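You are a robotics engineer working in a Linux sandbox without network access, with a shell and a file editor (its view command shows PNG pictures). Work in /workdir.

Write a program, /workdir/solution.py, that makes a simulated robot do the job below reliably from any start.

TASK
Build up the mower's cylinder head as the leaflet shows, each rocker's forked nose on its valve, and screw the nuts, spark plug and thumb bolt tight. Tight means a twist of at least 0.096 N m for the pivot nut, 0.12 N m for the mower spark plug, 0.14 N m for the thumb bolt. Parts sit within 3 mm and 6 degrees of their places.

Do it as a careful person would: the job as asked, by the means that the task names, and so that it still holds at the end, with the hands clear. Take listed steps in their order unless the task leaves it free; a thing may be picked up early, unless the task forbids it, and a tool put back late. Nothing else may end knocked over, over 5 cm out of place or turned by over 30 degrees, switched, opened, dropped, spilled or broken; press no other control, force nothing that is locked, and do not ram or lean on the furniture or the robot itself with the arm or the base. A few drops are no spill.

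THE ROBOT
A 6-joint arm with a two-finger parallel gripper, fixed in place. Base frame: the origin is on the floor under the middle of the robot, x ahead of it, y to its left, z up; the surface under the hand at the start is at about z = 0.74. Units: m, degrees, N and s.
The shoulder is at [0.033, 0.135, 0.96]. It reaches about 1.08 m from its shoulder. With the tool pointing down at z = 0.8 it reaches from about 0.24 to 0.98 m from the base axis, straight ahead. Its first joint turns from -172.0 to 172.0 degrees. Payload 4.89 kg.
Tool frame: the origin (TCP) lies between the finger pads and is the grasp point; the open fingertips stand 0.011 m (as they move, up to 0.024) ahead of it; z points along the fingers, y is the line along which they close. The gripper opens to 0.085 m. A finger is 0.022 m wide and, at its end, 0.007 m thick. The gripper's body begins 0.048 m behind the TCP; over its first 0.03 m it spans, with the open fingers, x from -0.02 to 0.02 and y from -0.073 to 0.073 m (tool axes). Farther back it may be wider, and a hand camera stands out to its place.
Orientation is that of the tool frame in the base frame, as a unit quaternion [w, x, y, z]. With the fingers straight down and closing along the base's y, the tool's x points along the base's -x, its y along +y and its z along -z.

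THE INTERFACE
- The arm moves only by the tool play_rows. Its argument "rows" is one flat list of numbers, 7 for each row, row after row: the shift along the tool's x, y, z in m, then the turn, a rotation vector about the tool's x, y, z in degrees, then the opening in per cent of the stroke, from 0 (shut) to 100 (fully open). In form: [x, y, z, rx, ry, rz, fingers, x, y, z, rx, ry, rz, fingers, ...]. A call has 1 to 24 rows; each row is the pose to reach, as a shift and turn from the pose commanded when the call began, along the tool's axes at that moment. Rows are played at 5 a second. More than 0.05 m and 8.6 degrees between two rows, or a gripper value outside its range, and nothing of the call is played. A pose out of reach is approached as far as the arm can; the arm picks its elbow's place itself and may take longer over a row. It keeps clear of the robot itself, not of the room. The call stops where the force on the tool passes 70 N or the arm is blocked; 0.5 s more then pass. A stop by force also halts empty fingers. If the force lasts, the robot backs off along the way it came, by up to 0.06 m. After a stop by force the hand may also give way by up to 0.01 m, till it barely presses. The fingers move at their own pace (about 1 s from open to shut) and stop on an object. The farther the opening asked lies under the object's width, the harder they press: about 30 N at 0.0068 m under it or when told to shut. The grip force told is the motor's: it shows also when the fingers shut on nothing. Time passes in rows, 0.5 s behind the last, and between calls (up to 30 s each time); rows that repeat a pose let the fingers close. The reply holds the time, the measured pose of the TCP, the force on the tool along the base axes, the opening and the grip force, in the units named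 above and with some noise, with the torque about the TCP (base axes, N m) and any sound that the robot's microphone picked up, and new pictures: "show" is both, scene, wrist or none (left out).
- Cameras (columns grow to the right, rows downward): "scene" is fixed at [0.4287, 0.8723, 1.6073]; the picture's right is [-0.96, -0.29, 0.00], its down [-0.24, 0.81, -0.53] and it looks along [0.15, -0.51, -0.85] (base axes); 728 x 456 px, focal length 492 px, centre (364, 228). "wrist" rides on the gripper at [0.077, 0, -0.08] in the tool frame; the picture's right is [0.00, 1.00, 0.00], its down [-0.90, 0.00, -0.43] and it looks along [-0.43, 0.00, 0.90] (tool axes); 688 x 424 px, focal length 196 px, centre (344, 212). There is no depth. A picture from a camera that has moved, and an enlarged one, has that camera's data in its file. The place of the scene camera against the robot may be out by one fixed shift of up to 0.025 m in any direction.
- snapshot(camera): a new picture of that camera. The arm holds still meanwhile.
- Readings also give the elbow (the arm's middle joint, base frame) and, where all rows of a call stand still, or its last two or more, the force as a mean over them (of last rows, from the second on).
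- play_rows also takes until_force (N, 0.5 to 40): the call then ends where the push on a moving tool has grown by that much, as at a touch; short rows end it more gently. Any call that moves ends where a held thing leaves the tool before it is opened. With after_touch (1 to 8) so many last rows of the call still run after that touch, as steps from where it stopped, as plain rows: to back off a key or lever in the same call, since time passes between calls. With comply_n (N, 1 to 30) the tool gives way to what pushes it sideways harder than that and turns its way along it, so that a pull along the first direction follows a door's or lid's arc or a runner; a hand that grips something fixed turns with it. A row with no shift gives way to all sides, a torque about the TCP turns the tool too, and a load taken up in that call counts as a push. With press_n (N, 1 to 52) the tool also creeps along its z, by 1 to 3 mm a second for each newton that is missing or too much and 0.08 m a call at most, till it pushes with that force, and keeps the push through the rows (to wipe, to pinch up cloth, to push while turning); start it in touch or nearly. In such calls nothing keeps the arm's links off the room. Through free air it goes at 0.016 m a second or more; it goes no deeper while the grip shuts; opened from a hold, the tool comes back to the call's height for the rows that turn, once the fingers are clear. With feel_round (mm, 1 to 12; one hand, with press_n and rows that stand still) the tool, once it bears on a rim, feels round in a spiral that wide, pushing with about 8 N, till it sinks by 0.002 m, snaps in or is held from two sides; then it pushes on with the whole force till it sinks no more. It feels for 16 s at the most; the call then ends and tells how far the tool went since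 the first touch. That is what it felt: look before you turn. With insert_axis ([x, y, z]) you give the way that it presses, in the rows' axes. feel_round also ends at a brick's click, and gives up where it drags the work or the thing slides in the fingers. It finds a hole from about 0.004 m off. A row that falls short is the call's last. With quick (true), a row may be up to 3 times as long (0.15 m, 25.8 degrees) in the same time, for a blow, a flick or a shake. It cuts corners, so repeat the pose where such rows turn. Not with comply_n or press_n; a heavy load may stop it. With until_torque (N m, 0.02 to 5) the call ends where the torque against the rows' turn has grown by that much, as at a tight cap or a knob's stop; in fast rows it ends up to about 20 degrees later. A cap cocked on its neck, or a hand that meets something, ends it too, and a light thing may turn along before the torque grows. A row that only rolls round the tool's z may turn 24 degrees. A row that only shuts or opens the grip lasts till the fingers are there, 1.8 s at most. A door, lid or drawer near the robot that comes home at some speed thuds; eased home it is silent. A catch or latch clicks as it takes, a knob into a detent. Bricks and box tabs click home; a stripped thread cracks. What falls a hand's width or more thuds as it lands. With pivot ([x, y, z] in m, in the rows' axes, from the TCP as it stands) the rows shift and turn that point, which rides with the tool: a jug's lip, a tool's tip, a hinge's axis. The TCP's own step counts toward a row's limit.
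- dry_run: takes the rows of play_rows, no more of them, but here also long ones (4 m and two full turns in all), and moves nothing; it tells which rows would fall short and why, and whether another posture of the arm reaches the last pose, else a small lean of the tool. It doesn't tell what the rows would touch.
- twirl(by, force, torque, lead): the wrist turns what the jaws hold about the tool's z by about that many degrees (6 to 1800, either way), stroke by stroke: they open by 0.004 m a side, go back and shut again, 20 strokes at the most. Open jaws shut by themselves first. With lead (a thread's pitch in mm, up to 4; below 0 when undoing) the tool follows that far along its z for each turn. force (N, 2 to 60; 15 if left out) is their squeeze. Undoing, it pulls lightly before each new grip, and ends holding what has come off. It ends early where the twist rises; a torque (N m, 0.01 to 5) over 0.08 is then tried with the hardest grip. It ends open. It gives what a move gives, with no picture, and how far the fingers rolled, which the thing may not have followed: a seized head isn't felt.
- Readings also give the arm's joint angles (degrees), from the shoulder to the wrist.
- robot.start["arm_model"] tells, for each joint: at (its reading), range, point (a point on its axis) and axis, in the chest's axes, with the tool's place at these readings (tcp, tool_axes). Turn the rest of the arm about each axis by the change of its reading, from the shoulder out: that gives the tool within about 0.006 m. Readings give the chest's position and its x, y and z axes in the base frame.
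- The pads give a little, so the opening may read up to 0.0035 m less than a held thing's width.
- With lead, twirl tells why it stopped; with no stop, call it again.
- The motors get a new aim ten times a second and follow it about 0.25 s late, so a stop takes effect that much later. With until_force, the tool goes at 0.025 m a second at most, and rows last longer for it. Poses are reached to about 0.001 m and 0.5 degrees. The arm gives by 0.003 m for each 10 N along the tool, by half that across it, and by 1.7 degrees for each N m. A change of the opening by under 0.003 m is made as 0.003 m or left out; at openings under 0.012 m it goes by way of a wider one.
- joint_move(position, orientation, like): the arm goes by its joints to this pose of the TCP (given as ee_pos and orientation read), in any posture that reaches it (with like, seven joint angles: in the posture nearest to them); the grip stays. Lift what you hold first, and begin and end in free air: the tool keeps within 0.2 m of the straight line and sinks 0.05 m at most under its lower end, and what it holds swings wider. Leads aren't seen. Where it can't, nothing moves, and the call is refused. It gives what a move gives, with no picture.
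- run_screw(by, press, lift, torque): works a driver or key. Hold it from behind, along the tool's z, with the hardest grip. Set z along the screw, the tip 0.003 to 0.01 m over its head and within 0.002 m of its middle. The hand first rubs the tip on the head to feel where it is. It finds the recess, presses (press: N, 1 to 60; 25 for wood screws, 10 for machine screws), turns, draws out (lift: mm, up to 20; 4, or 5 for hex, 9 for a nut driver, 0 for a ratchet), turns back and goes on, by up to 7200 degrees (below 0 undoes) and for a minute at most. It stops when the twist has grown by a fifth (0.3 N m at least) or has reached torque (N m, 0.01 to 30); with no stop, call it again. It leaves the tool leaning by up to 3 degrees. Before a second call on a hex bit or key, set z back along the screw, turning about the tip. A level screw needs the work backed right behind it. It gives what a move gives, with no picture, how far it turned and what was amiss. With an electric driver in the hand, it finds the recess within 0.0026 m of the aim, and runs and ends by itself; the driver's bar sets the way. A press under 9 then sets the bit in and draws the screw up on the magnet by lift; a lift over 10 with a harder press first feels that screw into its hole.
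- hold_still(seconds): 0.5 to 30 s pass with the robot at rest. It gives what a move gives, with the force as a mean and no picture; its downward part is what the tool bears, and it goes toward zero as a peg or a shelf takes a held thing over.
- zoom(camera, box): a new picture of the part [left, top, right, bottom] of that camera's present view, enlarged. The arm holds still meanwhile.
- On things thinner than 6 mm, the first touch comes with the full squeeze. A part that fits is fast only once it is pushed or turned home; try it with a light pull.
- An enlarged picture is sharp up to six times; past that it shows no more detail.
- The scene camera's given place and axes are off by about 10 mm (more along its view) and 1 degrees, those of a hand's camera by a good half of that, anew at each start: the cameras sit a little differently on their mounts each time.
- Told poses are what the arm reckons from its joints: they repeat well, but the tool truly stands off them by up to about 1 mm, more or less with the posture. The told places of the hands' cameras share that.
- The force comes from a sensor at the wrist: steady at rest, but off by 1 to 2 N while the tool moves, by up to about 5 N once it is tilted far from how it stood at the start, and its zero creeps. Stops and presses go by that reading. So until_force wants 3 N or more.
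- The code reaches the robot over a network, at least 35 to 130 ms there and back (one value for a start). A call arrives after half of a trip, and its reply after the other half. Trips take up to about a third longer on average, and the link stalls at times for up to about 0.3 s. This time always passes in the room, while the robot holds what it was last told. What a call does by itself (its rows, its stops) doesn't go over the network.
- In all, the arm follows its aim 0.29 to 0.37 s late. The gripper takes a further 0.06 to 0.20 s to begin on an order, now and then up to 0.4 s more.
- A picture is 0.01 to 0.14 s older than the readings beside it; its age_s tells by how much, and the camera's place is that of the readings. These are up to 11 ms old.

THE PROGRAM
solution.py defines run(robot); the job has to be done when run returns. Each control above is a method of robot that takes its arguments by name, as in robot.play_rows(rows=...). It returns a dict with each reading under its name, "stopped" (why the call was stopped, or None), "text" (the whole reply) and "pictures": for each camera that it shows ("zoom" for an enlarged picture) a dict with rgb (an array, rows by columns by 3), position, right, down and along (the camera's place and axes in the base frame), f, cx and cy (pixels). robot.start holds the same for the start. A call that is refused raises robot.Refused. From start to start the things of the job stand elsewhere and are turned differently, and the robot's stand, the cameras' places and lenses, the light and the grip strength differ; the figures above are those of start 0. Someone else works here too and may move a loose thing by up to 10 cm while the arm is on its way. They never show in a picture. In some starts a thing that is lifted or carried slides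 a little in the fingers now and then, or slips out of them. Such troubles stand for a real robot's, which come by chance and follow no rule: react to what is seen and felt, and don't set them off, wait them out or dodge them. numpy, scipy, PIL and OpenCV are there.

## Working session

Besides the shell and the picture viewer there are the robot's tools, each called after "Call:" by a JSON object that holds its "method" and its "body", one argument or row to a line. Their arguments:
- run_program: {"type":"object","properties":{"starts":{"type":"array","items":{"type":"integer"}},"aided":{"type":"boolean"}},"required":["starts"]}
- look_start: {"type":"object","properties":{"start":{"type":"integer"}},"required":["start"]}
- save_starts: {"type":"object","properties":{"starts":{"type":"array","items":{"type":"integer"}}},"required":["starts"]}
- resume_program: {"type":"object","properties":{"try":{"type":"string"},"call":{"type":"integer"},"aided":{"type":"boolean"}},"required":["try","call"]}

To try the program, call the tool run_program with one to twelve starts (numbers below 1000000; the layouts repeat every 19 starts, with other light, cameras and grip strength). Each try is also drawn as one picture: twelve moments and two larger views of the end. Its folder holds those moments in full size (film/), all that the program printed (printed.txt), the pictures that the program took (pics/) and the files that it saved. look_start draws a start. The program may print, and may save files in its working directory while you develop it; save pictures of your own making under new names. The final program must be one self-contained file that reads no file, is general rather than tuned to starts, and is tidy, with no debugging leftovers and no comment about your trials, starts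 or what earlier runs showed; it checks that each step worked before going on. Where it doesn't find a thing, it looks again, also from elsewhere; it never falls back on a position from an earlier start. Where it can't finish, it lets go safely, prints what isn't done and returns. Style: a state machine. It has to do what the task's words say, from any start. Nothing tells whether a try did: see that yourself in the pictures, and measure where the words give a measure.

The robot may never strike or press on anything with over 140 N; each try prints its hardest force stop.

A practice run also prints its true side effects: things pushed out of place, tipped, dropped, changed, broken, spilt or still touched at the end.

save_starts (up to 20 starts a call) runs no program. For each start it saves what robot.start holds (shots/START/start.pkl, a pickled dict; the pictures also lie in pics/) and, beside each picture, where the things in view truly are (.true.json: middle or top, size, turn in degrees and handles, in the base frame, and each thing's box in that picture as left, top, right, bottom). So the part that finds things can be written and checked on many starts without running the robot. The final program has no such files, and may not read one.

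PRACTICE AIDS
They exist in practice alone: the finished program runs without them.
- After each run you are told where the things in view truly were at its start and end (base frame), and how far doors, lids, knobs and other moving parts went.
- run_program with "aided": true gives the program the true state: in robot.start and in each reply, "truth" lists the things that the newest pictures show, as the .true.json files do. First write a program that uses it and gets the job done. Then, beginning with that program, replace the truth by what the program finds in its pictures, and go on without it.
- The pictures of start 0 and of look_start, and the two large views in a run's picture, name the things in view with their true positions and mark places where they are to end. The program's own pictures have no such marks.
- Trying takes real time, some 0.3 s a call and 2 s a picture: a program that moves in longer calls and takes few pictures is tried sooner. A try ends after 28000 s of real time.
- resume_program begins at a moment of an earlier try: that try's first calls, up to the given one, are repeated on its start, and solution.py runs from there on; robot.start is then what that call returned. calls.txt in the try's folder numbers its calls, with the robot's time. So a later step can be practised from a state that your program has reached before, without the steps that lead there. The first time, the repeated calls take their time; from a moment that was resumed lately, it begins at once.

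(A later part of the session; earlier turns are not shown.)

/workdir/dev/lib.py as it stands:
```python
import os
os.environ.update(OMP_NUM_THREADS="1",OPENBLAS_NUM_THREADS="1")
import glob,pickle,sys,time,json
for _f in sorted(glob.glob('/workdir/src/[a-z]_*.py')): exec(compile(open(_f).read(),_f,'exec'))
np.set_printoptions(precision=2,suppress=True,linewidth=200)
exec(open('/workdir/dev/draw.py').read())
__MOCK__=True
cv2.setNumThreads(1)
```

```bash
cd /workdir && cat src/h_plan.py src/d_parts.py
```

```text
# ---------------------------------------------------------------- choosing grasps

Grasp = collections.namedtuple('Grasp', 'tool width penalty is_axial')
Plan = collections.namedtuple('Plan', 'grasp opening askew is_direct')
RELEASE_GAP = 8.0
AWKWARD = 6.5


@functools.lru_cache(None)
def grasps_of(kind):
    """Every way to hold a kind, as poses of the tool in the part's frame."""
    out = []
    for pinch, sign, pitch in itertools.product(kind.pinches, SIDES, np.arange(0, 360, 7.5)):
        frame = at(*pinch.point) @ tipping(Y, sign * pinch.closing, UP) @ DOWNWARD @ turn('y', pitch)
        for slide, (k, depth) in itertools.product(pinch.slides, enumerate(pinch.depths)):
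            is_axial = pitch % 180 == 0 and slide == 0 and k == 0 and pinch.penalty == 0
            out.append(Grasp(frame @ at(slide, 0, depth - fingertip(pinch.width)), pinch.width,
                             pinch.penalty + 0.7 * k + abs(slide) / 4, is_axial))
    return out, np.array([g.tool for g in out])


@functools.lru_cache(None)
def outermost(width):
    """A few points of the hand that are the first to touch, as it closes on a part of some width."""
    tips = [(x, s * y, fingertip(opening)) for x in (-11, 11) for s in SIDES
            for y, opening in ((width / 2, width), (width / 2 + 10, width + 7))]
    return tips + [(x, s * 16, z) for s in SIDES for x, z in ((102, -70), (102, -116), (-70, -68))]


def tilt_cost(up):
    """How awkward the hand is with these directions (tool axes) pointing up."""
    lean, side = np.degrees(np.arctan2(up[..., 0], -up[..., 2])), np.degrees(np.arcsin(np.clip(up[..., 1], -1, 1)))
    cost = (lean / np.where(lean > 0, 45, 30)) ** 2 + (side / 18) ** 2
    return np.where((lean > -52) & (lean < 92) & (abs(side) < 40), cost, np.inf)


def crowding(room):
    """The cost of a small clearance."""
    return np.inf if room < -0.6 else max(0.0, 1 - room / 4) ** 2


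class Planner:
    """Finds a grasp that takes a part to its seat, or else one that sets it down better."""

    def __init__(self, cell, part, seat):
        self.cell, self.part, self.kind, self.seat = cell, part, part.kind, seat
        self.pose = part.pose
        self.others = cell.obstacles(without=part)
        self.seated = [t for t in self.others if t not in cell.loose or norm(t.middle - seat[:3, 3]) < 250]

    def candidates(self, extra):
        """The grasps with room for the fingertips and the camera, each with a lower bound of its cost, the cheapest first."""
        grasps, tools = grasps_of(self.kind)
        tools = self.pose @ tools
        bounds = np.array([g.penalty for g in grasps]) + tilt_cost(tools[:, 2, :3]) + extra
        for T in self.cell.tried:
            bounds += 3 * (norm((tools - T)[:, :3].reshape(-1, 12) * np.tile((1, 1, 1, 0.02), 3)) < 0.4)
        order = np.argsort(bounds)[:np.isfinite(bounds).sum()]
        probes = np.array([outermost(grasps[i].width) for i in order]).reshape(len(order), 14, 3)
        probes = probes @ tools[order, :3, :3].transpose(0, 2, 1) + tools[order, None, :3, 3]
        room = np.min([t.distances(probes.reshape(-1, 3)) for t in self.others], 0).reshape(len(order), 14).min(1)
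        return [(bounds[i], grasps[i]) for i in order[room > -0.6]]

    def approach(self, grasp):
        """The cost of taking the part so, and the opening to come in with."""
        cell, T = self.cell, self.pose @ grasp.tool
        if cell.arm.joints(T, 4) is None or cell.arm.joints(at(z=45) @ T, 4) is None:
            return np.inf, 0
        _, points, paddings = hand_shape(round(grasp.width + 3))
        if Thing(self.kind.shape, inverse(grasp.tool)).clearance(points, paddings) < -0.2:
            return np.inf, 0
        best = (np.inf, 0)
        for gap, extra in ((14, 0), (7, 0.6)):
            if extra < best[0]:
                opening = min(FULL_OPENING, grasp.width + gap)
                cost = extra + crowding(cell.clearance(T, opening, self.others + [self.part]))
                if cost < best[0]:
                    beside = min(cell.clearance(at(z=z) @ T, opening, self.others) for z in (3, 45))
                    best = min(best, (cost + 4 * crowding(2 * beside - 1.6), opening))
        return best

    def best(self, extra, finish, patience=900):
        best = (np.inf, None)
        for bound, grasp in self.candidates(extra)[:patience]:
            if bound >= best[0] - 0.05:
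                break
            cost, opening = self.approach(grasp)
            if bound + cost < best[0]:
                more, goal = finish(grasp)
                if bound + cost + more < best[0]:
                    best = bound + cost + more, (grasp, opening, goal)
        return best

    def seating(self, tool, width):
        """The cost of seating a part held so, and the best of the turns it may take there."""
        cell, best = self.cell, (np.inf, None)
        options = []
        for S in self.kind.turns:
            T = self.seat @ S @ tool
            joints = [cell.arm.joints(at(z=z) @ T, 4) for z in (0, max(self.kind.entry + 8, 55))]
            if tilt_cost(T[2, :3]) < np.inf and all(q is not None for q in joints):
                strain = (joints[0][5] / 250) ** 2 + max(0, 1 - joints[1][2] / 35) + ((joints[0][4] - 90) / 60) ** 2
                options.append((strain, S, T))
        for strain, S, T in sorted(options, key=lambda option: option[0]):
            if strain < best[0] - 0.05:
                cost = strain + 2 * crowding(cell.clearance(T, width + RELEASE_GAP, self.seated) - 1)
                best = (cost, S) if cost < best[0] else best
        return best

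    def direct(self):
        kind, (grasps, tools) = self.kind, grasps_of(self.kind)
        flips = {round(S[2, 2]): S for S in kind.turns}.values()
        extra = np.min([tilt_cost((self.seat @ S @ tools)[:, 2, :3]) for S in flips], 0)
        if kind.thread:
            extra += [0 if g.is_axial else np.inf if kind is NUT else 1 for g in grasps]
        if kind.shape.high[2] > 50 and kind is not COVER:
            eyes = (tools @ self.cell.arm.mount)[:, :3, 3]
            extra += 3 * np.clip(1.5 - norm(eyes[:, :2]) / 40, 0, 1)
        return self.best(extra, lambda grasp: self.seating(grasp.tool, grasp.width))

    def ways_down(self):
        """The directions that may point up when the part is set down: better ones, or the present one."""
        return [*self.kind.righting, (self.pose[2, :3], 12, 2 if self.kind.righting else 0)]

    def leans(self, tools):
        """For each way of holding, the cost of the best lean to set the part down with, and that lean."""
        leans = np.arange(-37.5, 73, 2.5)
        ups = np.c_[np.sin(np.radians(leans)), 0 * leans, -np.cos(np.radians(leans))]
        in_part = np.einsum('gij,lj->gli', tools[:, :3, :3], ups)
        costs = np.full(in_part.shape[:2], np.inf)
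        for direction, slack, steps in self.ways_down():
            miss = np.degrees(np.arccos(np.clip(in_part @ direction, -1, 1))) / slack
            costs = np.minimum(costs, np.where(miss < 1, 12 * steps + 1.5 * miss ** 2, np.inf))
        costs += tilt_cost(ups)
        return costs.min(1), leans[costs.argmin(1)]

    def spots(self):
        """Free places on the board in easy reach, the nearest first."""
        cell = self.cell
        grid = apply(cell.board.pose, [(x, y, 0) for x in range(-320, 321, 20) for y in range(-90, 91, 20)])
        standing = [t for t in cell.things(self.part) if t is not cell.board] + [Thing(FIXTURES, cell.board.pose)]
        room = np.min([t.shape.distance(apply(inverse(t.pose), grid + 6 * UP)) for t in standing], 0)
        room -= norm(self.kind.shape.high[:2] - self.kind.shape.low[:2]) / 2 if self.kind.shape.high[2] < 70 else 45
        reach = norm(apply(cell.arm.frame, grid)[:, :2])
        cost = norm(grid - self.part.middle) / 200 + np.maximum(0, 40 - room) / 10 + np.maximum(0, abs(reach - 640) - 130) / 25
        spots = []
        for i in np.argsort(cost):
            if room[i] > 5 and all(norm(grid[i] - spot) > 50 for spot in spots):
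                spots.append(grid[i])
        return spots[:8]

    def resting_places(self, tool, width, lean):
        """Poses of the tool that set down a part held so, each with its cost."""
        cell, corners = self.cell, apply(inverse(tool), self.kind.shape.corners)
        R = pointing(0, lean)
        part_low = apply(R, corners)[:, 2].min()
        hand_low = min(apply(R, hand_shape(round(w))[1])[:, 2].min() for w in (width, width + RELEASE_GAP)) - 0.5
        drop, middle = max(0.0, part_low - hand_low), apply(R @ inverse(tool), self.kind.shape.middle)
        for rank, spot in enumerate(self.spots if drop < 7 else []):
            poses = [at(*spot) @ spin @ at(-middle[0], -middle[1], -min(part_low, hand_low)) @ R for spin in spins(45)]
            strains = [(q[5] / 200) ** 2 + ((q[4] - 90) / 50) ** 2 if q is not None and q[2] > 35 else np.inf
                       for q in (cell.arm.joints(T, 8) for T in poses)]
            for i in np.argsort(strains):
                if strains[i] < np.inf and cell.clearance(at(z=8) @ poses[i], width + 14, self.others) > 6:
                    yield drop / 2 + rank / 10, poses[i]

    def by_way_of_the_board(self):
        def finish(grasp):
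            return next(self.resting_places(grasp.tool, grasp.width, self.leans(grasp.tool[None])[1][0]), (np.inf, None))
        return self.best(self.leans(grasps_of(self.kind)[1])[0], finish)

    def settled(self, T):
        """How the part comes to lie when it is let go in this pose."""
        up = min((way[0] for way in self.ways_down()), key=lambda direction: angle(direction, T[2, :3]))
        middle = at(*apply(T, self.kind.shape.middle))
        T = middle @ tipping(T[:3, :3] @ up, UP) @ inverse(middle) @ T
        return at(z=-apply(T, self.kind.shape.corners)[:, 2].min()) @ T

    def putting_down(self, tool, width):
        """The pose of the tool that sets down a part held so, where it is best taken up again."""
        cost, lean = self.leans(tool[None])
        places = (place for lean in [*lean[cost < np.inf], 0, 30, 60, -25] for place in self.resting_places(tool, width, lean))
        best = (np.inf, None)
        for k, (_, T) in enumerate(itertools.islice(places, 16)):
            later = Planner(self.cell, Thing(self.kind.shape, self.settled(T @ inverse(tool)), self.kind), self.seat)
            cost = later.direct()[0]
            cost = min(99.0, 12 + later.by_way_of_the_board()[0]) if cost == np.inf else cost
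            best = (cost, T) if cost < best[0] else best
            if best[0] < AWKWARD - 2 + 1.5 * k * (k > 5):
                break
        if best[1] is None:
            raise Trouble('no free spot on the board')
        return best[1]

    def plan(self, was_moved):
        """Go straight to the seat, unless that is awkward and the part has not been laid better yet.

        In a tight place the hand comes in a little askew, and the part follows as the fingers close.
        """
        middle = at(*self.part.middle)
        for tilt in [np.eye(4)] + [turn(axis, s * degrees) for degrees in (8, 16) for axis in 'xyz' for s in SIDES]:
            self.pose = middle @ tilt @ inverse(middle) @ self.part.pose
            cost, direct = self.direct()
            is_awkward = cost > AWKWARD + 4 * (self.kind is ROD) and not was_moved
            indirect = self.by_way_of_the_board()[1] if cost == np.inf or is_awkward else None
            if direct or indirect:
                return Plan(*(indirect or direct)[:2], inverse(self.part.pose) @ self.pose, not indirect)
        raise Trouble(f'no way to take the {self.kind.name}')


# ---------------------------------------------------------------- the kinds of parts

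def spins(step, whole=360):
    return [turn('z', yaw) for yaw in np.arange(0, whole, step)]


def both_ways_up(turns, middle):
    return turns + [T @ at(z=2 * middle) @ turn('x', 180) for T in turns]


def slanted(degrees, yaw=0):
    """A direction so many degrees off a part's axis."""
    return (turn('z', yaw) @ turn('y', degrees))[:3, 2]


class Pinch:
    """A place to take a part: the point between the pads, the line they close along, the width there.

    depths tells how far the fingertips may reach past the point, the best first, and slides how
    far off the middle of the pads the point may lie.
    """

    def __init__(self, point, closing, width, depths, penalty=0.0, slides=(4,)):
        self.point, self.closing = np.array(point, float), np.array(closing, float)
        self.width, self.depths, self.penalty = width, depths, penalty
        self.slides = [0] + [s * slide for slide in slides for s in SIDES]


def all_round(z, step, widths, depths, penalty=0.0, slides=(4,)):
    """Pinches across a part's axis; with two widths, every other one is across corners."""
    return [Pinch((0, 0, z), turn('z', yaw)[:3, 0], widths[k % len(widths)], depths, penalty + 1.5 * (k % len(widths)), slides)
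            for k, yaw in enumerate(np.arange(0, 180, step))]


class Kind:
    """What the program knows about one sort of part."""

    def __init__(self, name, shape, colour, spread, spot, rests, pinches, turns, entry, caught, play,
                 anchor=None, is_round=False, righting=(), thread=None):
        self.name, self.shape = name, shape
        self.colour, self.spread = np.array(colour), np.array(spread)   # green, warm and light, against the board's
        self.spot, self.anchor = spot, shape.middle if anchor is None else np.array(anchor, float)
        self.rests = rests          # directions that may point up, each with the turn after which it looks the same
        self.pinches = pinches
        self.turns = turns          # the turns that leave it as good on its seat
        self.entry = entry          # the height over its seat where it may first touch
        self.caught = caught        # the height under which its seat guides it
        self.play = play            # the step between tries at finding the seat
        self.is_round = is_round
        self.righting = righting    # directions to set it down by, their slack, and the steps then left to stand right
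        self.thread = thread


Thread = collections.namedtuple('Thread', 'lead torque ride grip')
X, Y = np.eye(3)[:2]
STEEL = (-0.04, 0.09)

GASKET = Kind(
    'gasket', gasket_shape(), (0.46, -0.11, 0), (0.11, 0.15, 1), 30, [(UP, 180)],
    [Pinch((s * 46.5, y, 1), X, 7, (3, 1.8), y == 0) for s in SIDES for y in (-21, 0, 21)]
    + [Pinch((x, s * 42.5, 1), Y, 7, (3, 1.8), 1) for s in SIDES for x in (-24, 24)],
    both_ways_up(spins(180), 1), 12, 3, 0.9)
ROD = Kind(
    'push rod', rod_shape(), (*STEEL, 0), (0.035, 0.06, 1), 5, [(UP, 1)] + [(slanted(a), 180) for a in (90, 80)],
    [pinch for z in (79, 9) for pinch in all_round(z, 30, [6], (9, 4, 1.5), 0, (4, 9.2))] + all_round(44, 30, [6], (4, 1.5), 4, (18,)),
    both_ways_up(spins(15), 44), 57, 30, 3.5, is_round=True, righting=[(slanted(90, yaw), 30, 0) for yaw in range(0, 360, 15)])
ROCKER = Kind(
    'rocker', rocker_shape(), (0.24, 1.1, 0), (0.08, 0.35, 1), 7,
    [(slanted(a, 90), 360) for a in (0, 180, 20, -20, 160, 200)] + [(X, 360), (-X, 360)],
    [Pinch((0, 0, 5.1), X, 17.9, (3.6, 2)), Pinch((0, 3.7, 6.6), Y, 58.3, (3.5, 2, 0.5), 4),
     Pinch((0, 23, 6.6), X, 13.3, (3, 1), 7, (8,)), Pinch((0, -21, 6.6), X, 10.5, (3, 1), 8)],
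    [np.eye(4)], 21, 3, 0.9, righting=[(UP, 28, 0), (X, 10, 1), (-X, 10, 1)])
NUT = Kind(
    'nut', nut_shape(), (*STEEL, -0.7), (0.035, 0.06, 0.6), 6, [(UP, 60), (X, 180)],
    all_round(0, 30, [16.8, 19.2], (1.6, 3.5)) + [Pinch((0, 0, 0), UP, 12.7, (5, 1, -4.5), 1)],
    both_ways_up(spins(15), 0), 11, 10.8, 0.7, righting=[(UP, 28, 0), (-UP, 28, 0)], thread=Thread(1.25, 0.18, 8.5, -1.6))
PLUG = Kind(
    'spark plug', plug_shape(), (-0.02, 0.17, 0.65), (0.04, 0.08, 0.4), 6, [(UP, 60), (slanted(95), 360), (slanted(85), 360)],
    all_round(13.7, 30, [24], (4.5, 7, 2)) + all_round(42, 30, [12.2], (8, 4), 3),
    spins(15), 12, 11, 0.9, anchor=(0, 0, 34), thread=Thread(1.5, 0.22, 8.0, 9.2))
COVER = Kind(
    'cover', cover_shape(), (*STEEL, -0.7), (0.035, 0.06, 0.6), 30,
    [(UP, 180), (X, 360), (slanted(107, 90), 360), (slanted(73, 90), 360)],
    [Pinch((0, 0, 57.5), Y, 44, (3.5,)), Pinch((0, 0, 57.5), X, 72, (3.5,), 2)],
    spins(180), 10, 3, 0.9, anchor=(0, 0, 50), righting=[(UP, 20, 0)])
BOLT = Kind(
    'thumb bolt', bolt_shape(), (-0.04, 1.7, -0.1), (0.15, 0.45, 1), 8,
    [(slanted(a), 360) for a in (80, 91, 69, 102)] + [(slanted(80, 22.5), 360), (UP, 45)],
    all_round(69.7, 22.5, [27.8, 30], (5, 8, 2.5)) + [Pinch((0, 0, 69.7), UP, 12.2, (-8.7,), 4, ())]
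    + all_round(44, 22.5, [5.8], (4, 2), 4, ()) + all_round(24, 22.5, [5.8], (3, 1.5), 5, ()),
    spins(15), 58, 10, 1.2, anchor=(0, 0, 68), thread=Thread(1.0, 0.25, 7.0, 64.7))

STEPS = [(GASKET, at(z=RIM_Z)), *[(ROD, at(s * 26, -24, 21.7)) for s in SIDES],
         *[(ROCKER, at(s * 26, -3, 106)) for s in SIDES], *[(NUT, at(s * 26, -3, 122.5)) for s in SIDES],
         (PLUG, at(88, 0, DECK_Z)), (COVER, at(z=86)), (BOLT, at(z=91.4))]
STORED = [(GASKET, at(-250, 35, 9)), (PLUG, at(265, RACK_Y, RACK_Z)),
          *[(ROD, at(x, RACK_Y, 3)) for x in ROD_HOLES]]
```

```bash
cd /workdir && cat src/e_find.py dev/sum.py
```

```text
# ---------------------------------------------------------------- finding things in pictures

def tints(rgb):
    """How green, how warm and how light each pixel is."""
    r, g, b = np.moveaxis(np.log(rgb + 10.0), -1, 0)
    return np.stack([g - (r + b) / 2, r - b, (r + g + b) / 3], -1).astype(np.float32)


def guess_board(view):
    """The board's pose in the base frame, from the colours of a view laid flat on its level."""
    cell, half = 6.0, 200
    axis = (np.arange(2 * half) - half) * cell
    ground = np.stack([*np.meshgrid(axis, axis), np.full((2 * half, 2 * half), BOARD_HEIGHT)], -1)
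    pixels = view.project(ground)
    colours = view.sample(tints(view.soft), pixels)
    seen = view.unhidden(ground.reshape(-1, 3)).reshape(ground.shape[:2])
    green = (np.clip((colours[..., 0] - 0.1) / 0.08, -1, 1) * (colours[..., 1] < 0.2) - (colours[..., 1] >= 0.2)) * seen
    wood = np.clip((colours[..., 1] - 0.3) / 0.3, 0, 1) * seen
    near = np.stack(np.meshgrid(axis[half - 80:half + 81], axis[half - 80:half + 81]), -1)
    best = (-np.inf, None)
    for yaw in range(0, 360, 3):
        x, y = np.abs(np.moveaxis(near @ turn('z', yaw)[:2, :2], -1, 0))
        rack = np.all(np.abs(near @ turn('z', yaw)[:2, :2] - (246, RACK_Y)) < (105, 30), -1)
        board = (x < 370) & (y < 135)
        rim = (x < 410) & (y < 175) & ~board
        score = cv2.filter2D(green.astype(np.float32), -1, np.float32(rim / rim.sum() - board / board.sum()))
        score += cv2.filter2D(wood.astype(np.float32), -1, np.float32(rack / rack.sum()))
        score[ground[..., :2] @ turn('z', yaw)[:2, 1] < 250] = -np.inf
        spot = np.unravel_index(score.argmax(), score.shape)
        if score[spot] > best[0]:
            best = score[spot], at(*ground[spot]) @ turn('z', yaw)
    return best


def room_at(points, solids):
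    """The distance from each point to the nearest of some things."""
    return np.min([thing.distances(points.reshape(-1, 3)) for thing in solids], 0).reshape(points.shape[:-1])


def is_green(T, views):
    """Whether a gasket's colour shows in a pose; the bare rim of the head has the same outline."""
    points = apply(T, [(x, y, 1) for s in SIDES for k in range(-36, 37, 6) for x, y in ((k, s * 42.5), (s * 46.5, k))])
    greens = np.concatenate([v.sample(tints(v.soft), v.project(points))[v.unhidden(points + 2 * UP), 0] for v in views])
    return np.sum(greens > 0.3) > 0.6 * len(greens)


class Survey:
    """Views of the whole bench, laid on its surface to tell where each kind's colour stands out."""

    CELL = 2.5

    def __init__(self, views, board, head):
        self.views = views
        x, y = np.meshgrid(np.arange(-640, 640, self.CELL), np.arange(-240, 200, self.CELL))
        self.ground = apply(board.pose, np.stack([x, y, np.full_like(x, TABLE_Z)], -1))
        for thing, index in ((board, 0), (board, 1), (board, 2), (board, 3), (head, 2), (head, 0)):
            corners = thing.shape.pieces[index].corners
            local = apply(inverse(thing.pose), self.ground)[..., :2]
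            under = np.all((local > corners[:, :2].min(0)) & (local < corners[:, :2].max(0)), -1)
            self.ground[under, 2] = apply(thing.pose, corners)[:, 2].max()
        self.odds = np.where((abs(self.ground[..., 2] - 30) < 25) | (np.abs(x) > 480) | (y < -215), 0.4, 1)
        bare = (np.abs(x) < 360) & (np.abs(y) < 125) & (self.ground[..., 2] < 5)
        self.seen = [v.unhidden((self.ground + 9 * UP).reshape(-1, 3)).reshape(x.shape) for v in views]
        self.tints = [tints(v.soft) for v in views]
        on_board = [v.sample(t, v.project(self.ground))[seen & bare] for v, t, seen in zip(views, self.tints, self.seen)]
        usual = np.median(np.vstack(on_board), 0)
        for t, colours in zip(self.tints, on_board):
            t -= np.r_[usual[:2], np.median(colours[:, 2]) if len(colours) > 500 else usual[2]].astype(np.float32)

    def leads(self, kind):
        """The points where a part of this kind may lie, the likeliest first, each with its promise."""
        points = self.ground + (kind.anchor[2] if kind is COVER else 8) * UP
        total, count = 0.0, 0.3
        for v, t, seen in zip(self.views, self.tints, self.seen):
            like = np.exp(-0.5 * (((t - kind.colour) / kind.spread) ** 2).sum(-1)).astype(np.float32)
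            total, count = total + seen * v.sample(like, v.project(points)), count + seen
        size = kind.spot / self.CELL
        promise = cv2.GaussianBlur(total / count, (0, 0), size * (1.5 if kind is GASKET else 1))
        if kind.spot < 20:
            promise -= cv2.GaussianBlur(total / count, (0, 0), 2.5 * size)
        peaks = (promise == cv2.dilate(promise, np.ones((int(4 * size),) * 2))) & (promise > 0.008)
        promise = promise * self.odds
        order = np.argsort(-promise[peaks])
        return list(zip(promise[peaks][order], points[peaks][order]))

    def finds(self, kind, taken, thorough):
        """What may be parts of a kind, apart from the things already known: score, pose and the views of each."""
        leads = [(promise, point) for promise, point in self.leads(kind) if room_at(point[None], taken)[0] > 4 and self.showing(point)]
        for promise, point in leads[:4 if thorough else 16]:
            views = self.showing(point)
            score, T = recognise(kind, point, views, 20 if kind is ROCKER else kind.spot + 4, thorough)
            yield score * min(1.0, 0.55 + 3.5 * promise), T, views

    def showing(self, point):
        """The two views that show a point best."""
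        views = [v for v in self.views if v.unhidden(point[None] + 5 * UP)[0]]
        return sorted(views, key=lambda v: np.abs(v.project(point) / v.size - 0.5).max())[:2]


def attitudes(kind, thorough=False):
    """The ways a part of this kind may lie."""
    rests = kind.rests
    if thorough:
        count = 20 if kind is GASKET else 90
        rests = [(slanted(np.degrees(np.arccos(1 - (2 * k + 1) / 90)), 137.5 * k), 180 if kind is GASKET else 360) for k in range(count)]
    step = float(np.clip(400 / kind.shape.radius, 6, 15)) * (1.3 if thorough else 1)
    return [spin @ tipping(up, UP) for up, period in rests for spin in spins(step, period)]


def recognise(kind, anchor, views, span, thorough=False):
    """The score and the pose of a part whose anchor is near a point."""
    guesses = [placed(R, anchor - R[:3, :3] @ kind.anchor) for R in attitudes(kind, thorough)]
    return search(kind.shape, guesses, views, span, (4, 4, 4, 10, 10, 10), 12 if thorough else 6)


# ---------------------------------------------------------------- rods, which mirror what is round them and have no colour to go by

def novelty(view, earlier):
    """How surely each pixel differs from an earlier picture taken from the same place, or else from its surroundings."""
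    if earlier is None:
        before = tints(cv2.medianBlur(view.rgb, 25))
    else:
        pixels = np.float32([(0.2, 0.3), (0.8, 0.3), (0.8, 0.8), (0.2, 0.8)] * view.size)
        ground = [view.eye - view.eye[2] / ray[2] * ray for ray in map(view.ray, pixels)]
        warp = cv2.getPerspectiveTransform(np.float32(earlier.project(ground)), pixels)
        before = cv2.warpPerspective(tints(earlier.soft), warp, view.rgb.shape[1::-1], borderMode=cv2.BORDER_REPLICATE)
    now, near = tints(view.soft), np.ones((5, 5))
    now -= np.median(now - before, (0, 1))
    excess = np.maximum(0, np.maximum(now - cv2.dilate(before, near), cv2.erode(before, near) - now))
    return np.float32(1 - np.exp(-((excess / (0.06, 0.1, 0.3)) ** 2).sum(-1)))


def stroke(direction, start, end):
    """A filter that takes the mean along a line, between two distances from its middle."""
    ends = [np.int32(np.round(32 + distance * np.array([np.cos(direction), np.sin(direction)]))).tolist() for distance in (start, end)]
    line = cv2.line(np.zeros((65, 65), np.float32), *ends, 1)
    return line / line.sum()


class RodSearch:
    """Thin things that are new in the views of the bench, away from the known things."""

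    def __init__(self, views, earlier, board, known, solids):
        self.views, self.board, self.solids = views, board, solids
        self.open = [np.float32(1 - view.outlined(known + [Thing(FINGERS, view.screens[0][1])])) for view in views]
        self.changes = [mask * cv2.blur(novelty(view, before), (5, 5)) for view, before, mask in zip(views, earlier, self.open)]

    def streaks(self):
        """The short lines in the views, the clearest first: strength, eye, and the rays through two of their points."""
        directions, found = np.radians(np.arange(0, 180, 3)), []
        lines = [stroke(a, -19, 19) - 0.8 * cv2.GaussianBlur(stroke(a, -19, 19), (0, 0), 6) for a in directions]
        for view, change in zip(self.views, self.changes):
            small = cv2.resize(change, None, fx=0.5, fy=0.5, interpolation=cv2.INTER_AREA)
            matches = [cv2.filter2D(small, -1, line) for line in lines]
            best, strength = np.argmax(matches, 0), np.max(matches, 0)
            for row, column in np.argwhere((strength == cv2.dilate(strength, np.ones((41, 41)))) & (strength > 0.08)):
                pixel, a = 2.0 * np.array([column, row]) + 0.5, directions[best[row, column]]
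                ray = view.ray(pixel)
                x, y, _ = apply(inverse(self.board.pose), view.eye - view.eye[2] / ray[2] * ray)
                if abs(x) < 620 and -215 < y < 180:
                    found.append((strength[row, column], view.eye, ray, view.ray(pixel + (np.cos(a), np.sin(a)))))
        return sorted(found, key=lambda streak: -streak[0])

    def in_line_with(self, eye, ray, next_ray):
        """Of the rods that would show as a streak and that rest on something, the one that the views agree on best."""
        along = unit(next_ray - ray)
        u, w = np.meshgrid(np.arange(-100, 100, 2.0), np.arange(-60, 220, 2.0))
        plane = eye + u[..., None] * along + ((TABLE_Z - eye[2]) / ray[2] - w[..., None]) * ray
        total, count = 0.0, 0.4
        for view, change, mask in zip(self.views, self.changes, self.open):
            seen = view.unhidden(plane.reshape(-1, 3)).reshape(u.shape) * view.sample(mask, view.project(plane))
            total, count = total + seen * view.sample(change, view.project(plane)), count + seen
        gain, room, best = np.float32(total / count), np.float32(room_at(plane, self.solids)), (0.0, None)
        for a in np.radians(np.arange(-81, 82, 3)):
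            gaps = np.array([cv2.erode(room, np.uint8(stroke(a, 0, 21 * s) > 0)) for s in SIDES])
            match = cv2.filter2D(gain, -1, stroke(a, -22, 22) - 0.35 * (stroke(a, 24, 32) + stroke(a, -32, -24)))
            match *= (gaps.min(0) > 0) & (gaps.max(0) < 5.5) & (abs(u) < 40)
            if match.max() > best[0]:
                middle = plane.reshape(-1, 3)[match.argmax()]
                best = match.max(), placed(tipping(UP, np.cos(a) * along - np.sin(a) * ray), middle) @ at(z=-44)
        return best

    def finds(self):
        """What may be lying rods: the score and the pose of each."""
        for strength, eye, ray, next_ray in self.streaks()[:10]:
            promise, T = self.in_line_with(eye, ray, next_ray)
            note('rod lead', strength, promise, T is not None and apply(T, ROD.shape.middle), T is not None and T[:3, 2])
            if promise > 0.35:
                yield promise, rested_rod(T, self.solids)


def rested_rod(T, solids):
    """A rod's pose, lowered and tipped until the solids bear it."""
    middle, yaw = apply(T, ROD.shape.middle), turn('z', heading(T[:3, 2]))
    turns = [yaw @ turn('y', tilt) for tilt in round(angle(T[:3, 2], UP)) + np.arange(-12, 13)]
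    undersides = np.array([apply(R, np.linspace((3, 0, -42), (3, 0, 42), 43)) for R in turns]) + middle
    lifts = np.zeros(len(turns))
    for step in 8 / 2.0 ** np.arange(8):
        lifts += np.where(room_at(undersides + lifts[:, None, None] * UP, solids).min(1) > 0, -step, step)
    return placed(turns[lifts.argmin()], middle + lifts.min() * UP) @ at(z=-44)


def lying_rod(guess, views, solids):
    """The score and the pose of a lying rod; any long edge looks like one, so it is sought close to the guess alone."""
    middle = at(*apply(guess, ROD.shape.middle))
    guesses = [middle @ turn('z', yaw) @ inverse(middle) @ rested_rod(guess, solids) for yaw in range(-8, 9, 2)]
    leeway = (1, 1, 0.1, 0.1, 0.1, 3)
    T = search(ROD.shape, guesses, views, 8, leeway, hold=(0.001, 0.001, 1000))[1]
    return fit(ROD.shape, rested_rod(T, solids), views, leeway, 1.0)


def standing_rod(guess, views):
    """The score and the pose of a rod that stands in a hole, from where each view shows its upper end."""
    end, waist = placed(DOWNWARD, apply(guess, (0, 0, 88))), apply(guess, (0, 0, 13.5))
    scores, ends = zip(*[search(ROD_END, [end], [v], 7, (2, 2, 0.01, 0.5, 0.5, 0.1), hold=(0.001, 0.001, 1000)) for v in views])
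    tops = np.array(ends)[:, :3, 3]
    if np.mean(scores) < 0.4 or norm(tops[0] - tops[-1]) > 2.5:
        return 0.0, guess
    return np.mean(scores), placed(tipping(UP, unit(tops.mean(0) - waist)), tops.mean(0)) @ at(z=-88)


def rod_ends(T):
    """The poses of a rod's two ends, the one nearer to the origin first."""
    return sorted([T, T @ at(z=88) @ turn('x', 180)], key=lambda end: norm(end[:3, 3]))


def slid_rod(T, views):
    """The pose of a held rod, shifted along itself to where its near end shows (tool frame)."""
    near = rod_ends(T)[0]
    slide = max(np.arange(-12, 12, 0.25), key=lambda s: evidence(ROD_END, near @ at(z=s), views) - min(0.04 * abs(s), 0.15))
    return at(*(slide * near[:3, 2])) @ T


def swung_rod(T, views):
    """The pose of a held rod, swung along the pads to where its far end shows with nothing beyond it (tool frame)."""
    near, far = rod_ends(T)
    swings = [at(*near[:3, 3]) @ turn('y', pitch) @ at(*-near[:3, 3]) for pitch in np.arange(-24, 24, 0.4)]
    return max(swings, key=lambda S: evidence(ROD_END, S @ far, views) - evidence(ROD_SHAFT, S @ far, views)) @ T
"""sum.py run-prefix : one short story per run"""
import glob,sys,re
for f in sorted(glob.glob(f'/workdir/runs/{sys.argv[1]}*/notes.txt')):
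    out=[]
    for l in open(f):
        l=l.rstrip()
        if l.startswith('done:'): out.append('+'+l[6:].split()[-1])
        elif l.startswith('not done'): out.append('LEFT '+l[10:]); break
        elif 'DROPPED' in l: out.append('DROP'+re.sub(r'[ .]+',' ',l[l.index('['):]))
        elif 'held thing left' in l: out.append('SLIP')
        elif l.startswith('[survey]'): out.append('S')
        elif 'set down' in l: out.append('sd')
        elif 'sighted' in l: out.append('sight')
        elif 'lowered' in l: out.append('v')
        elif re.match(r'[a-z_]+: ',l) and 'test drop' not in l and 'stopped on its way' not in l and 'slipped out' not in l: out.append('<'+l.split(': ',1)[1].replace('the ','')[:34]+'>')
    s=' '.join(out); s=re.sub(r'( <[^>]*> S)\1+',lambda m:m.group(1)+'*',s); s=re.sub(r'( S)\1\1+',' S*',s).replace(' v +',' +')
    print(f.split('/')[-2][9:],s[:900])
```

Call:
{"method": "run_program", "body": {
  "starts": [90,93,95,100,104,107],
  "aided": true
}}

```text
start 90: the program ran to its end; ended at 1471 s after 613 calls; force stops 0; side effects: none; picture: runs/016_start90/film.png
truly, at the start (base frame, m): cover gasket middle [0.827, 0.55, 0.762], turned -90.0 degrees; push rod middle [0.704, 0.135, 0.799], turned -90.0 degrees; rocker arm middle [0.677, 0.62, 0.758], turned 111.0 degrees; push rod middle [0.704, 0.089, 0.799], turned -90.0 degrees; rocker arm middle [0.723, 0.474, 0.758], turned 166.0 degrees; valve cover middle [0.851, -0.031, 0.784], turned 179.0 degrees; pivot nut middle [0.678, 0.382, 0.758], turned 91.0 degrees; pivot nut middle [0.869, 0.442, 0.758], turned 54.0 degrees; mower spark plug middle [0.702, 0.035, 0.806], turned -90.0 degrees; thumb bolt middle [0.669, -0.034, 0.762], turned -80.0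 degrees
truly, at the end (base frame, m): cover gasket middle [0.858, 0.427, 0.775], turned -98.0 degrees; push rod middle [0.704, 0.135, 0.799], turned -90.0 degrees; rocker arm middle [0.677, 0.62, 0.758], turned 111.0 degrees; push rod middle [0.704, 0.089, 0.799], turned -90.0 degrees; rocker arm middle [0.723, 0.474, 0.758], turned 166.0 degrees; valve cover middle [0.851, -0.031, 0.784], turned 179.0 degrees; pivot nut middle [0.678, 0.382, 0.758], turned 92.0 degrees; pivot nut middle [0.869, 0.442, 0.758], turned 54.0 degrees; mower spark plug middle [0.702, 0.035, 0.806], turned -90.0 degrees; thumb bolt middle [0.671, -0.034, 0.761], turned -28.0 degrees; mower cylinder head middle [0.827, 0.292, 0.815], turned -90.0 degrees; engine board middle [0.792, 0.3, 0.761], turned -90.0 degrees; engine leaflet middle [1.084, 0.387, 0.873], turned -83.0 degrees
not done: gasket

start 93: the program ran to its end; ended at 2585 s after 1018 calls; force stops 0; side effects: none; picture: runs/016_start93/film.png
truly, at the start (base frame, m): cover gasket middle [0.727, 0.55, 0.762], turned -90.0 degrees; push rod middle [0.604, 0.135, 0.799], turned -90.0 degrees; rocker arm middle [0.605, 0.362, 0.758], turned 60.0 degrees; push rod middle [0.604, 0.089, 0.799], turned -90.0 degrees; rocker arm middle [0.557, 0.535, 0.758], turned -163.0 degrees; valve cover middle [0.694, 0.099, 0.784], turned 179.0 degrees; pivot nut middle [0.647, 0.652, 0.758], turned -32.0 degrees; pivot nut middle [0.778, 0.439, 0.758], turned -137.0 degrees; mower spark plug middle [0.602, 0.035, 0.806], turned -90.0 degrees; thumb bolt middle [0.787, 0.144, 0.762], turned 106.0 degrees
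truly, at the end (base frame, m): cover gasket middle [0.727, 0.32, 0.837], turned -90.0 degrees; push rod middle [0.704, 0.346, 0.817], turned 152.0 degrees; rocker arm middle [0.728, 0.346, 0.864], turned -90.0 degrees; push rod middle [0.704, 0.294, 0.817], turned -90.0 degrees; rocker arm middle [0.728, 0.294, 0.864], turned -90.0 degrees; valve cover middle [0.694, 0.099, 0.784], turned 179.0 degrees; pivot nut middle [0.724, 0.294, 0.874], turned -39.0 degrees; pivot nut middle [0.724, 0.346, 0.874], turned -99.0 degrees; mower spark plug middle [0.661, 0.163, 0.762], turned 111.0 degrees; thumb bolt middle [0.79, 0.145, 0.761], turned 42.0 degrees; mower cylinder head middle [0.727, 0.293, 0.815], turned -90.0 degrees; engine board middle [0.692, 0.3, 0.761], turned -90.0 degrees; engine leaflet middle [0.976, 0.296, 0.873], turned -85.0 degrees
not done: spark plug

start 95: the program ran to its end; ended at 1748 s after 714 calls; force stops 0; side effects: none; picture: runs/016_start95/film.png
truly, at the start (base frame, m): cover gasket middle [0.677, 0.6, 0.762], turned -90.0 degrees; push rod middle [0.554, 0.185, 0.799], turned -90.0 degrees; rocker arm middle [0.613, 0.696, 0.758], turned -14.0 degrees; push rod middle [0.554, 0.139, 0.799], turned -90.0 degrees; rocker arm middle [0.512, 0.339, 0.758], turned 90.0 degrees; valve cover middle [0.638, 0.07, 0.784], turned -174.0 degrees; pivot nut middle [0.537, 0.474, 0.758], turned -68.0 degrees; pivot nut middle [0.79, 0.387, 0.748], turned -6.0 degrees; mower spark plug middle [0.552, 0.085, 0.806], turned -90.0 degrees; thumb bolt middle [0.509, 0.191, 0.755], turned 129.0 degrees; mower cylinder head middle [0.677, 0.342, 0.815], turned -90.0 degrees; engine board middle [0.642, 0.35, 0.761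], turned -90.0 degrees
truly, at the end (base frame, m): cover gasket middle [0.677, 0.369, 0.837], turned -90.0 degrees; valve cover middle [0.677, 0.37, 0.87], turned 90.0 degrees; mower spark plug middle [0.677, 0.282, 0.855], turned 75.0 degrees; thumb bolt middle [0.677, 0.37, 0.882], turned -172.0 degrees; mower cylinder head middle [0.677, 0.343, 0.815], turned -90.0 degrees; engine board middle [0.642, 0.35, 0.761], turned -90.0 degrees; engine leaflet middle [0.951, 0.342, 0.873], turned -99.0 degrees

start 100: the program ran to its end; ended at 604 s after 272 calls; force stops 0; side effects: none; picture: runs/016_start100/film.png
truly, at the start (base frame, m): cover gasket middle [0.727, 0.55, 0.762], turned -90.0 degrees; push rod middle [0.604, 0.135, 0.799], turned -90.0 degrees; rocker arm middle [0.616, 0.544, 0.758], turned -72.0 degrees; push rod middle [0.604, 0.089, 0.799], turned -90.0 degrees; rocker arm middle [0.737, 0.65, 0.758], turned -143.0 degrees; valve cover middle [0.731, 0.036, 0.784], turned -140.0 degrees; pivot nut middle [0.584, 0.315, 0.758], turned 98.0 degrees; pivot nut middle [0.599, 0.254, 0.758], turned 101.0 degrees; mower spark plug middle [0.602, 0.035, 0.806], turned -90.0 degrees; thumb bolt middle [0.586, -0.08, 0.756], turned -58.0 degrees; mower cylinder head middle [0.727, 0.292, 0.815], turned -90.0 degrees
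truly, at the end (base frame, m): cover gasket middle [0.733, 0.423, 0.784], turned -88.0 degrees; push rod middle [0.604, 0.134, 0.799], turned -90.0 degrees; rocker arm middle [0.616, 0.544, 0.758], turned -72.0 degrees; push rod middle [0.604, 0.089, 0.799], turned -90.0 degrees; rocker arm middle [0.737, 0.65, 0.758], turned -143.0 degrees; valve cover middle [0.731, 0.036, 0.784], turned -140.0 degrees; pivot nut middle [0.584, 0.315, 0.758], turned 98.0 degrees; pivot nut middle [0.599, 0.254, 0.758], turned 101.0 degrees; mower spark plug middle [0.602, 0.035, 0.806], turned -90.0 degrees; thumb bolt middle [0.586, -0.08, 0.756], turned -56.0 degrees; mower cylinder head middle [0.723, 0.294, 0.815], turned -88.0 degrees; engine board middle [0.692, 0.3, 0.761], turned -90.0 degrees; engine leaflet middle [0.981, 0.296, 0.873], turned -92.0 degrees
not done: gasket

start 104: the program ran to its end; ended at 2593 s after 1088 calls; force stops 0; side effects: none; picture: runs/016_start104/film.png
truly, at the start (base frame, m): cover gasket middle [0.627, 0.55, 0.762], turned -90.0 degrees; push rod middle [0.504, 0.135, 0.799], turned -90.0 degrees; rocker arm middle [0.62, 0.656, 0.758], turned -103.0 degrees; push rod middle [0.504, 0.089, 0.799], turned -90.0 degrees; rocker arm middle [0.522, 0.477, 0.758], turned -65.0 degrees; valve cover middle [0.633, 0.091, 0.784], turned -122.0 degrees; pivot nut middle [0.492, 0.36, 0.758], turned -166.0 degrees; pivot nut middle [0.505, 0.656, 0.758], turned 103.0 degrees; mower spark plug middle [0.502, 0.035, 0.806], turned -90.0 degrees; thumb bolt middle [0.47, 0.25, 0.755], turned 116.0 degrees; mower cylinder head middle [0.627, 0.292, 0.815], turned -90.0 degrees; engine board middle [0.592, 0.3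, 0.761], turned -90.0 degrees; engine leaflet middle [0.872, 0.281, 0.873], turned -84.0 degrees
truly, at the end (base frame, m): cover gasket middle [0.627, 0.319, 0.837], turned 90.0 degrees; push rod middle [0.603, 0.295, 0.817], turned -4.0 degrees; rocker arm middle [0.628, 0.294, 0.864], turned -90.0 degrees; push rod middle [0.604, 0.347, 0.817], turned -90.0 degrees; rocker arm middle [0.628, 0.346, 0.864], turned -90.0 degrees; valve cover middle [0.633, 0.091, 0.784], turned -122.0 degrees; pivot nut middle [0.624, 0.346, 0.874], turned 141.0 degrees; pivot nut middle [0.624, 0.294, 0.874], turned 142.0 degrees; mower spark plug middle [0.566, 0.101, 0.788], turned -49.0 degrees; thumb bolt middle [0.47, 0.251, 0.755], turned 117.0 degrees; mower cylinder head middle [0.627, 0.292, 0.815], turned -90.0 degrees; engine board middle [0.592, 0.3, 0.761], turned -90.0 degrees; engine leaflet middle [0.872, 0.281, 0.873], turned -84.0 degrees
not done: spark plug

start 107: the program ran to its end; ended at 1830 s after 719 calls; force stops 0; side effects: none; picture: runs/016_start107/film.png
truly, at the start (base frame, m): cover gasket middle [0.677, 0.5, 0.762], turned -90.0 degrees; push rod middle [0.554, 0.085, 0.799], turned -90.0 degrees; rocker arm middle [0.558, 0.536, 0.758], turned -85.0 degrees; push rod middle [0.554, 0.039, 0.799], turned -90.0 degrees; rocker arm middle [0.543, 0.454, 0.758], turned -178.0 degrees; valve cover middle [0.729, -0.045, 0.784], turned -100.0 degrees; pivot nut middle [0.5, 0.454, 0.748], turned 9.0 degrees; pivot nut middle [0.678, 0.575, 0.758], turned 53.0 degrees; mower spark plug middle [0.552, -0.015, 0.806], turned -90.0 degrees; thumb bolt middle [0.481, -0.153, 0.749], turned -176.0 degrees
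truly, at the end (base frame, m): cover gasket middle [0.677, 0.27, 0.837], turned -90.0 degrees; valve cover middle [0.677, 0.27, 0.87], turned 90.0 degrees; mower spark plug middle [0.677, 0.182, 0.855], turned 102.0 degrees; thumb bolt middle [0.677, 0.27, 0.882], turned 100.0 degrees; mower cylinder head middle [0.677, 0.242, 0.815], turned -90.0 degrees; engine board middle [0.642, 0.25, 0.761], turned -90.0 degrees; engine leaflet middle [0.949, 0.222, 0.873], turned -87.0 degrees
```

```bash
cd /workdir && timeout 60 python3 dev/sum.py 016
```

```text
100 S DROP[ 0 0 140 ] S <gasket is not where it was> S* <no free spot on board> <no free spot on board> <no free spot on board> <no free spot on board> <no free spot on board> <no free spot on board> <no free spot on board> <no free spot on board> <no free spot on board> <no free spot on board> <no free spot on board> <no free spot on board> <no free spot on board> <no free spot on board> <no free spot on board> <no free spot on board> <no free spot on board> LEFT gasket
104 S +gasket DROP[125 -77 140 ] S +rod S <push rod is not where it was> S +rod +rocker DROP[-298 10 123 ] S +rocker +nut DROP[ 26 -3 155 ] S sd +nut DROP[161 -27 154 ] S <spark plug is not where it was> S* S <spark plug is not where it was> S* LEFT spark plug
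107 S +gasket +rod +rod +rocker DROP[ 26 0 146 ] S S <rocker is not to be made out in fi> sd +rocker sd +nut +nut DROP[ 270 -107 113 ] S +plug DROP[ 37 14 181 ] S +cover +bolt
90 S DROP[ 0 0 140 ] S*LIP S <gasket is not where it was> S* S <gasket is not where it was> S* LEFT gasket
93 S +gasket DROP[123 -76 139 ] S v sight +rod +rod +rocker DROP[-161 -118 157 ] S sd +rocker +nut <nut is not where it was> S +nut DROP[132 -14 163 ] S <no way to take spark plug> S* <spark plug is not where it was> S <no way to take spark plug> S S <no way to take spark plug> S* LEFT spark plug
95 S +gasket +rod DROP[138 -59 151 ] S +rod +rocker <rocker is not where it was> S DROP[-75 -8 159 ] S +rocker DROP[ 3 115 78 ] S sd +nut DROP[-41 -62 155 ] S +nut +plug +cover +bolt
```

```bash
cd /workdir && cat dev/n.sh dev/show.py dev/state.py && sh dev/n.sh 016_start90 DROPPED 60 | cut -c1-200
```

```text
#!/bin/sh
# n.sh run from-pattern [count] [extra exclusion]
awk -v pat="$2" '$0~pat{p=1} p' /workdir/runs/$1/notes.txt | grep -v "still moving\|surveyed\|force on the tool changed${4:+\\|$4}" | sed "s/'stopped': //; s/the twist at the wrist rose to the //; s/  */ /g; s/-0\. /0 /g; s/\[ /[/g" | cut -c1-170 | head -${3:-40}
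"""show.py folder i,j,k cols scale [raw]"""
exec(open('/workdir/dev/lib.py').read())
import os
def load_log(folder):
    L=pickle.load(open(folder+'/log.pkl','rb'))
    if L and isinstance(L[0]['jpg'],int):
        ix=f'/tmp/ix_{os.path.basename(folder)}.pkl'
        if not os.path.exists(ix): pickle.dump({int(cv2.imread(f).sum(dtype=np.int64)):f for f in glob.glob(folder+'/pics/*.png')},open(ix,'wb'))
        ix=pickle.load(open(ix,'rb'))
        for l in L: l['file']=ix.get(l['jpg'])
    return L
def logview(l):
    rgb=cv2.imread(l['file'])[...,::-1].copy() if 'file' in l else cv2.imdecode(l['jpg'],1)
    return View(dict(rgb=rgb,f=l['f'],cx=l['centre'][0]+.5,cy=l['centre'][1]+.5),l['C'],[(eval(s),T,m) for s,T,m in l['screens']])
if len(sys.argv)>4 and 'show.py' in sys.argv[0]:
    L=load_log(sys.argv[1]); idx=[int(i) for i in sys.argv[2].split(',')]
    sheet([overlay(logview(L[i]),[(eval(s),T) for s,T in L[i]['items']] if len(sys.argv)<6 else [],float(sys.argv[4]),f"{i} {L[i]['tag']}") for i in idx],'/workdir/v/a.png',int(sys.argv[3]))
exec(open('/workdir/dev/show.py').read()); exec(open('/workdir/dev/debug.py').read()); exec(open('/workdir/dev/mock.py').read())
KINDS={k+'.shape':globals()[k] for k in('GASKET','ROD','ROCKER','NUT','PLUG','COVER','BOLT')}
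def cell_from(run,i,done,opening=85.3):
    """cell as it was at log entry i (a board-frame view), with so many steps done"""
    L=load_log('/workdir/runs/'+run); l=L[i]; m=Mock(int(run.split('start')[1])%19); c=Cell(m); S=l['screens']
    c.head.pose=[T for s,T,_ in S if s=='HEAD'][0]; c.board.pose=[T for s,T,_ in S if s=='BOARD'][0]; c.arm.frame=m.H@inverse(c.head.pose)
    c.seated=STEPS[:done]; th=[Thing(eval(s),T,KINDS[s]) for s,T,_ in S[3:]]; c.loose=th[:len(th)-done]
    c.arm.pose=c.arm.aim=S[0][1]; c.arm.opening=c.arm.width=opening
    return c,L
def why(self,goal):
    arm,obs=self.arm,self.obstacles(); room=lambda T,o=obs:self.clearance(T,arm.opening,o,self.held,0)
    ends=[(T,max(-4,room(T))) for T in (arm.aim,goal)]
    print('ends',[(T[:3,3].round(),T[2,:3].round(2),round(r,1),None if arm.joints(T,0) is None else arm.joints(T,0).round()) for T,r in ends])
    for way in self.ways(goal):
        for k,T in enumerate(T for a,b in zip([arm.aim]+way,way) for T in between(a,b,16,5)):
            w=min(2,*(r-1+.01*norm(T[:3,3]-e[:3,3]) for e,r in ends))
            if room(T)<w: print(k,T[:3,3].round(),round(room(T),1),round(w,1),None if arm.joints(T,0) is None else arm.joints(T,0).round(),[i for i,o in enumerate(obs) if room(T,[o])<w][:2]); break
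        else: print('free'); return
 DROPPED gasket [0. 0. 140.]
insert: test drop
[recover] gasket
 . truth - mine [-108.6 19.8 -62.3] tilt 25 1 yaw -1
 . check gasket 0.0 [-0.16 -0.14 -1.05 0.47 0.3 0.01] None #13
[survey] gasket
 . survey #15
 . in store gasket 0.28 [30.84 -0.33 -8.56]
 . head survey #23
[choose] gasket
 . truth - mine [-109. 20.1 -62.9] tilt 25 0 yaw -1
 . check gasket 0.0 [0.1 -0.12 -0.55 0.04 0.34 0.01] None #26
[survey] gasket
 . survey #28
 . in store gasket 0.28 [31.03 4.21 -10.39]
 . head survey #36
[choose] gasket
 . located gasket 0.76 [-177.29 48.84 22.5 ] 24.62 #39
 . truth - mine [0.3 0.2 -0.5] tilt 25 25 yaw 180
 . plan True opening 21 up in tool [-0.17 0. -0.99] penalty 1.0 askew [0. 0. 0.]
 . last look 0.82 [0.26 -0.17 0.24 -0.05 0. 0.1 ] #41
 . gripped 7.2 7 short -0.17
 ! t 318.0 stopped in row 2: the held thing left the tool; the commanded pose is now the measured one {}
pick: the gasket slipped out
[recover] gasket
[survey] gasket
 . survey #42
 . in store gasket 0.0 [29.78 5.56 -8.06]
 . head survey #50
[choose] gasket
 . located gasket 0.79 [-175.62 59.91 23.62] 26.28 #53
locate: the gasket is not where it was
[recover] gasket
[survey] gasket
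 . survey #55
 . in store gasket 0.0 [7.88 5.79 -8.9 ]
 . head survey #63
[choose] gasket
 . located gasket 0.8 [-175.5 60.13 23.86] 26.36 #66
locate: the gasket is not where it was
[recover] gasket
[survey] gasket
 . survey #68
 . in store gasket 0.0 [-7.89 -4.33 12.28]
 . head survey #76
[choose] gasket
 . located gasket 0.0 [-165.27 118.48 15.41] 31.83 #79
locate: the gasket is not where it was
[recover] gasket
[survey] gasket
 . survey #81
 . in store gasket 0.0 [-8.14 -11.75 -6.07]
 . head survey #89
[choose] gasket
 . located gasket 0.78 [-175.6 60.09 23.5 ] 26.2 #92
locate: the gasket is not where it was
[recover] gasket
[survey] gasket
 . survey #94
 . in store gasket 0.0 [29.71 5.22 -9.05]
```

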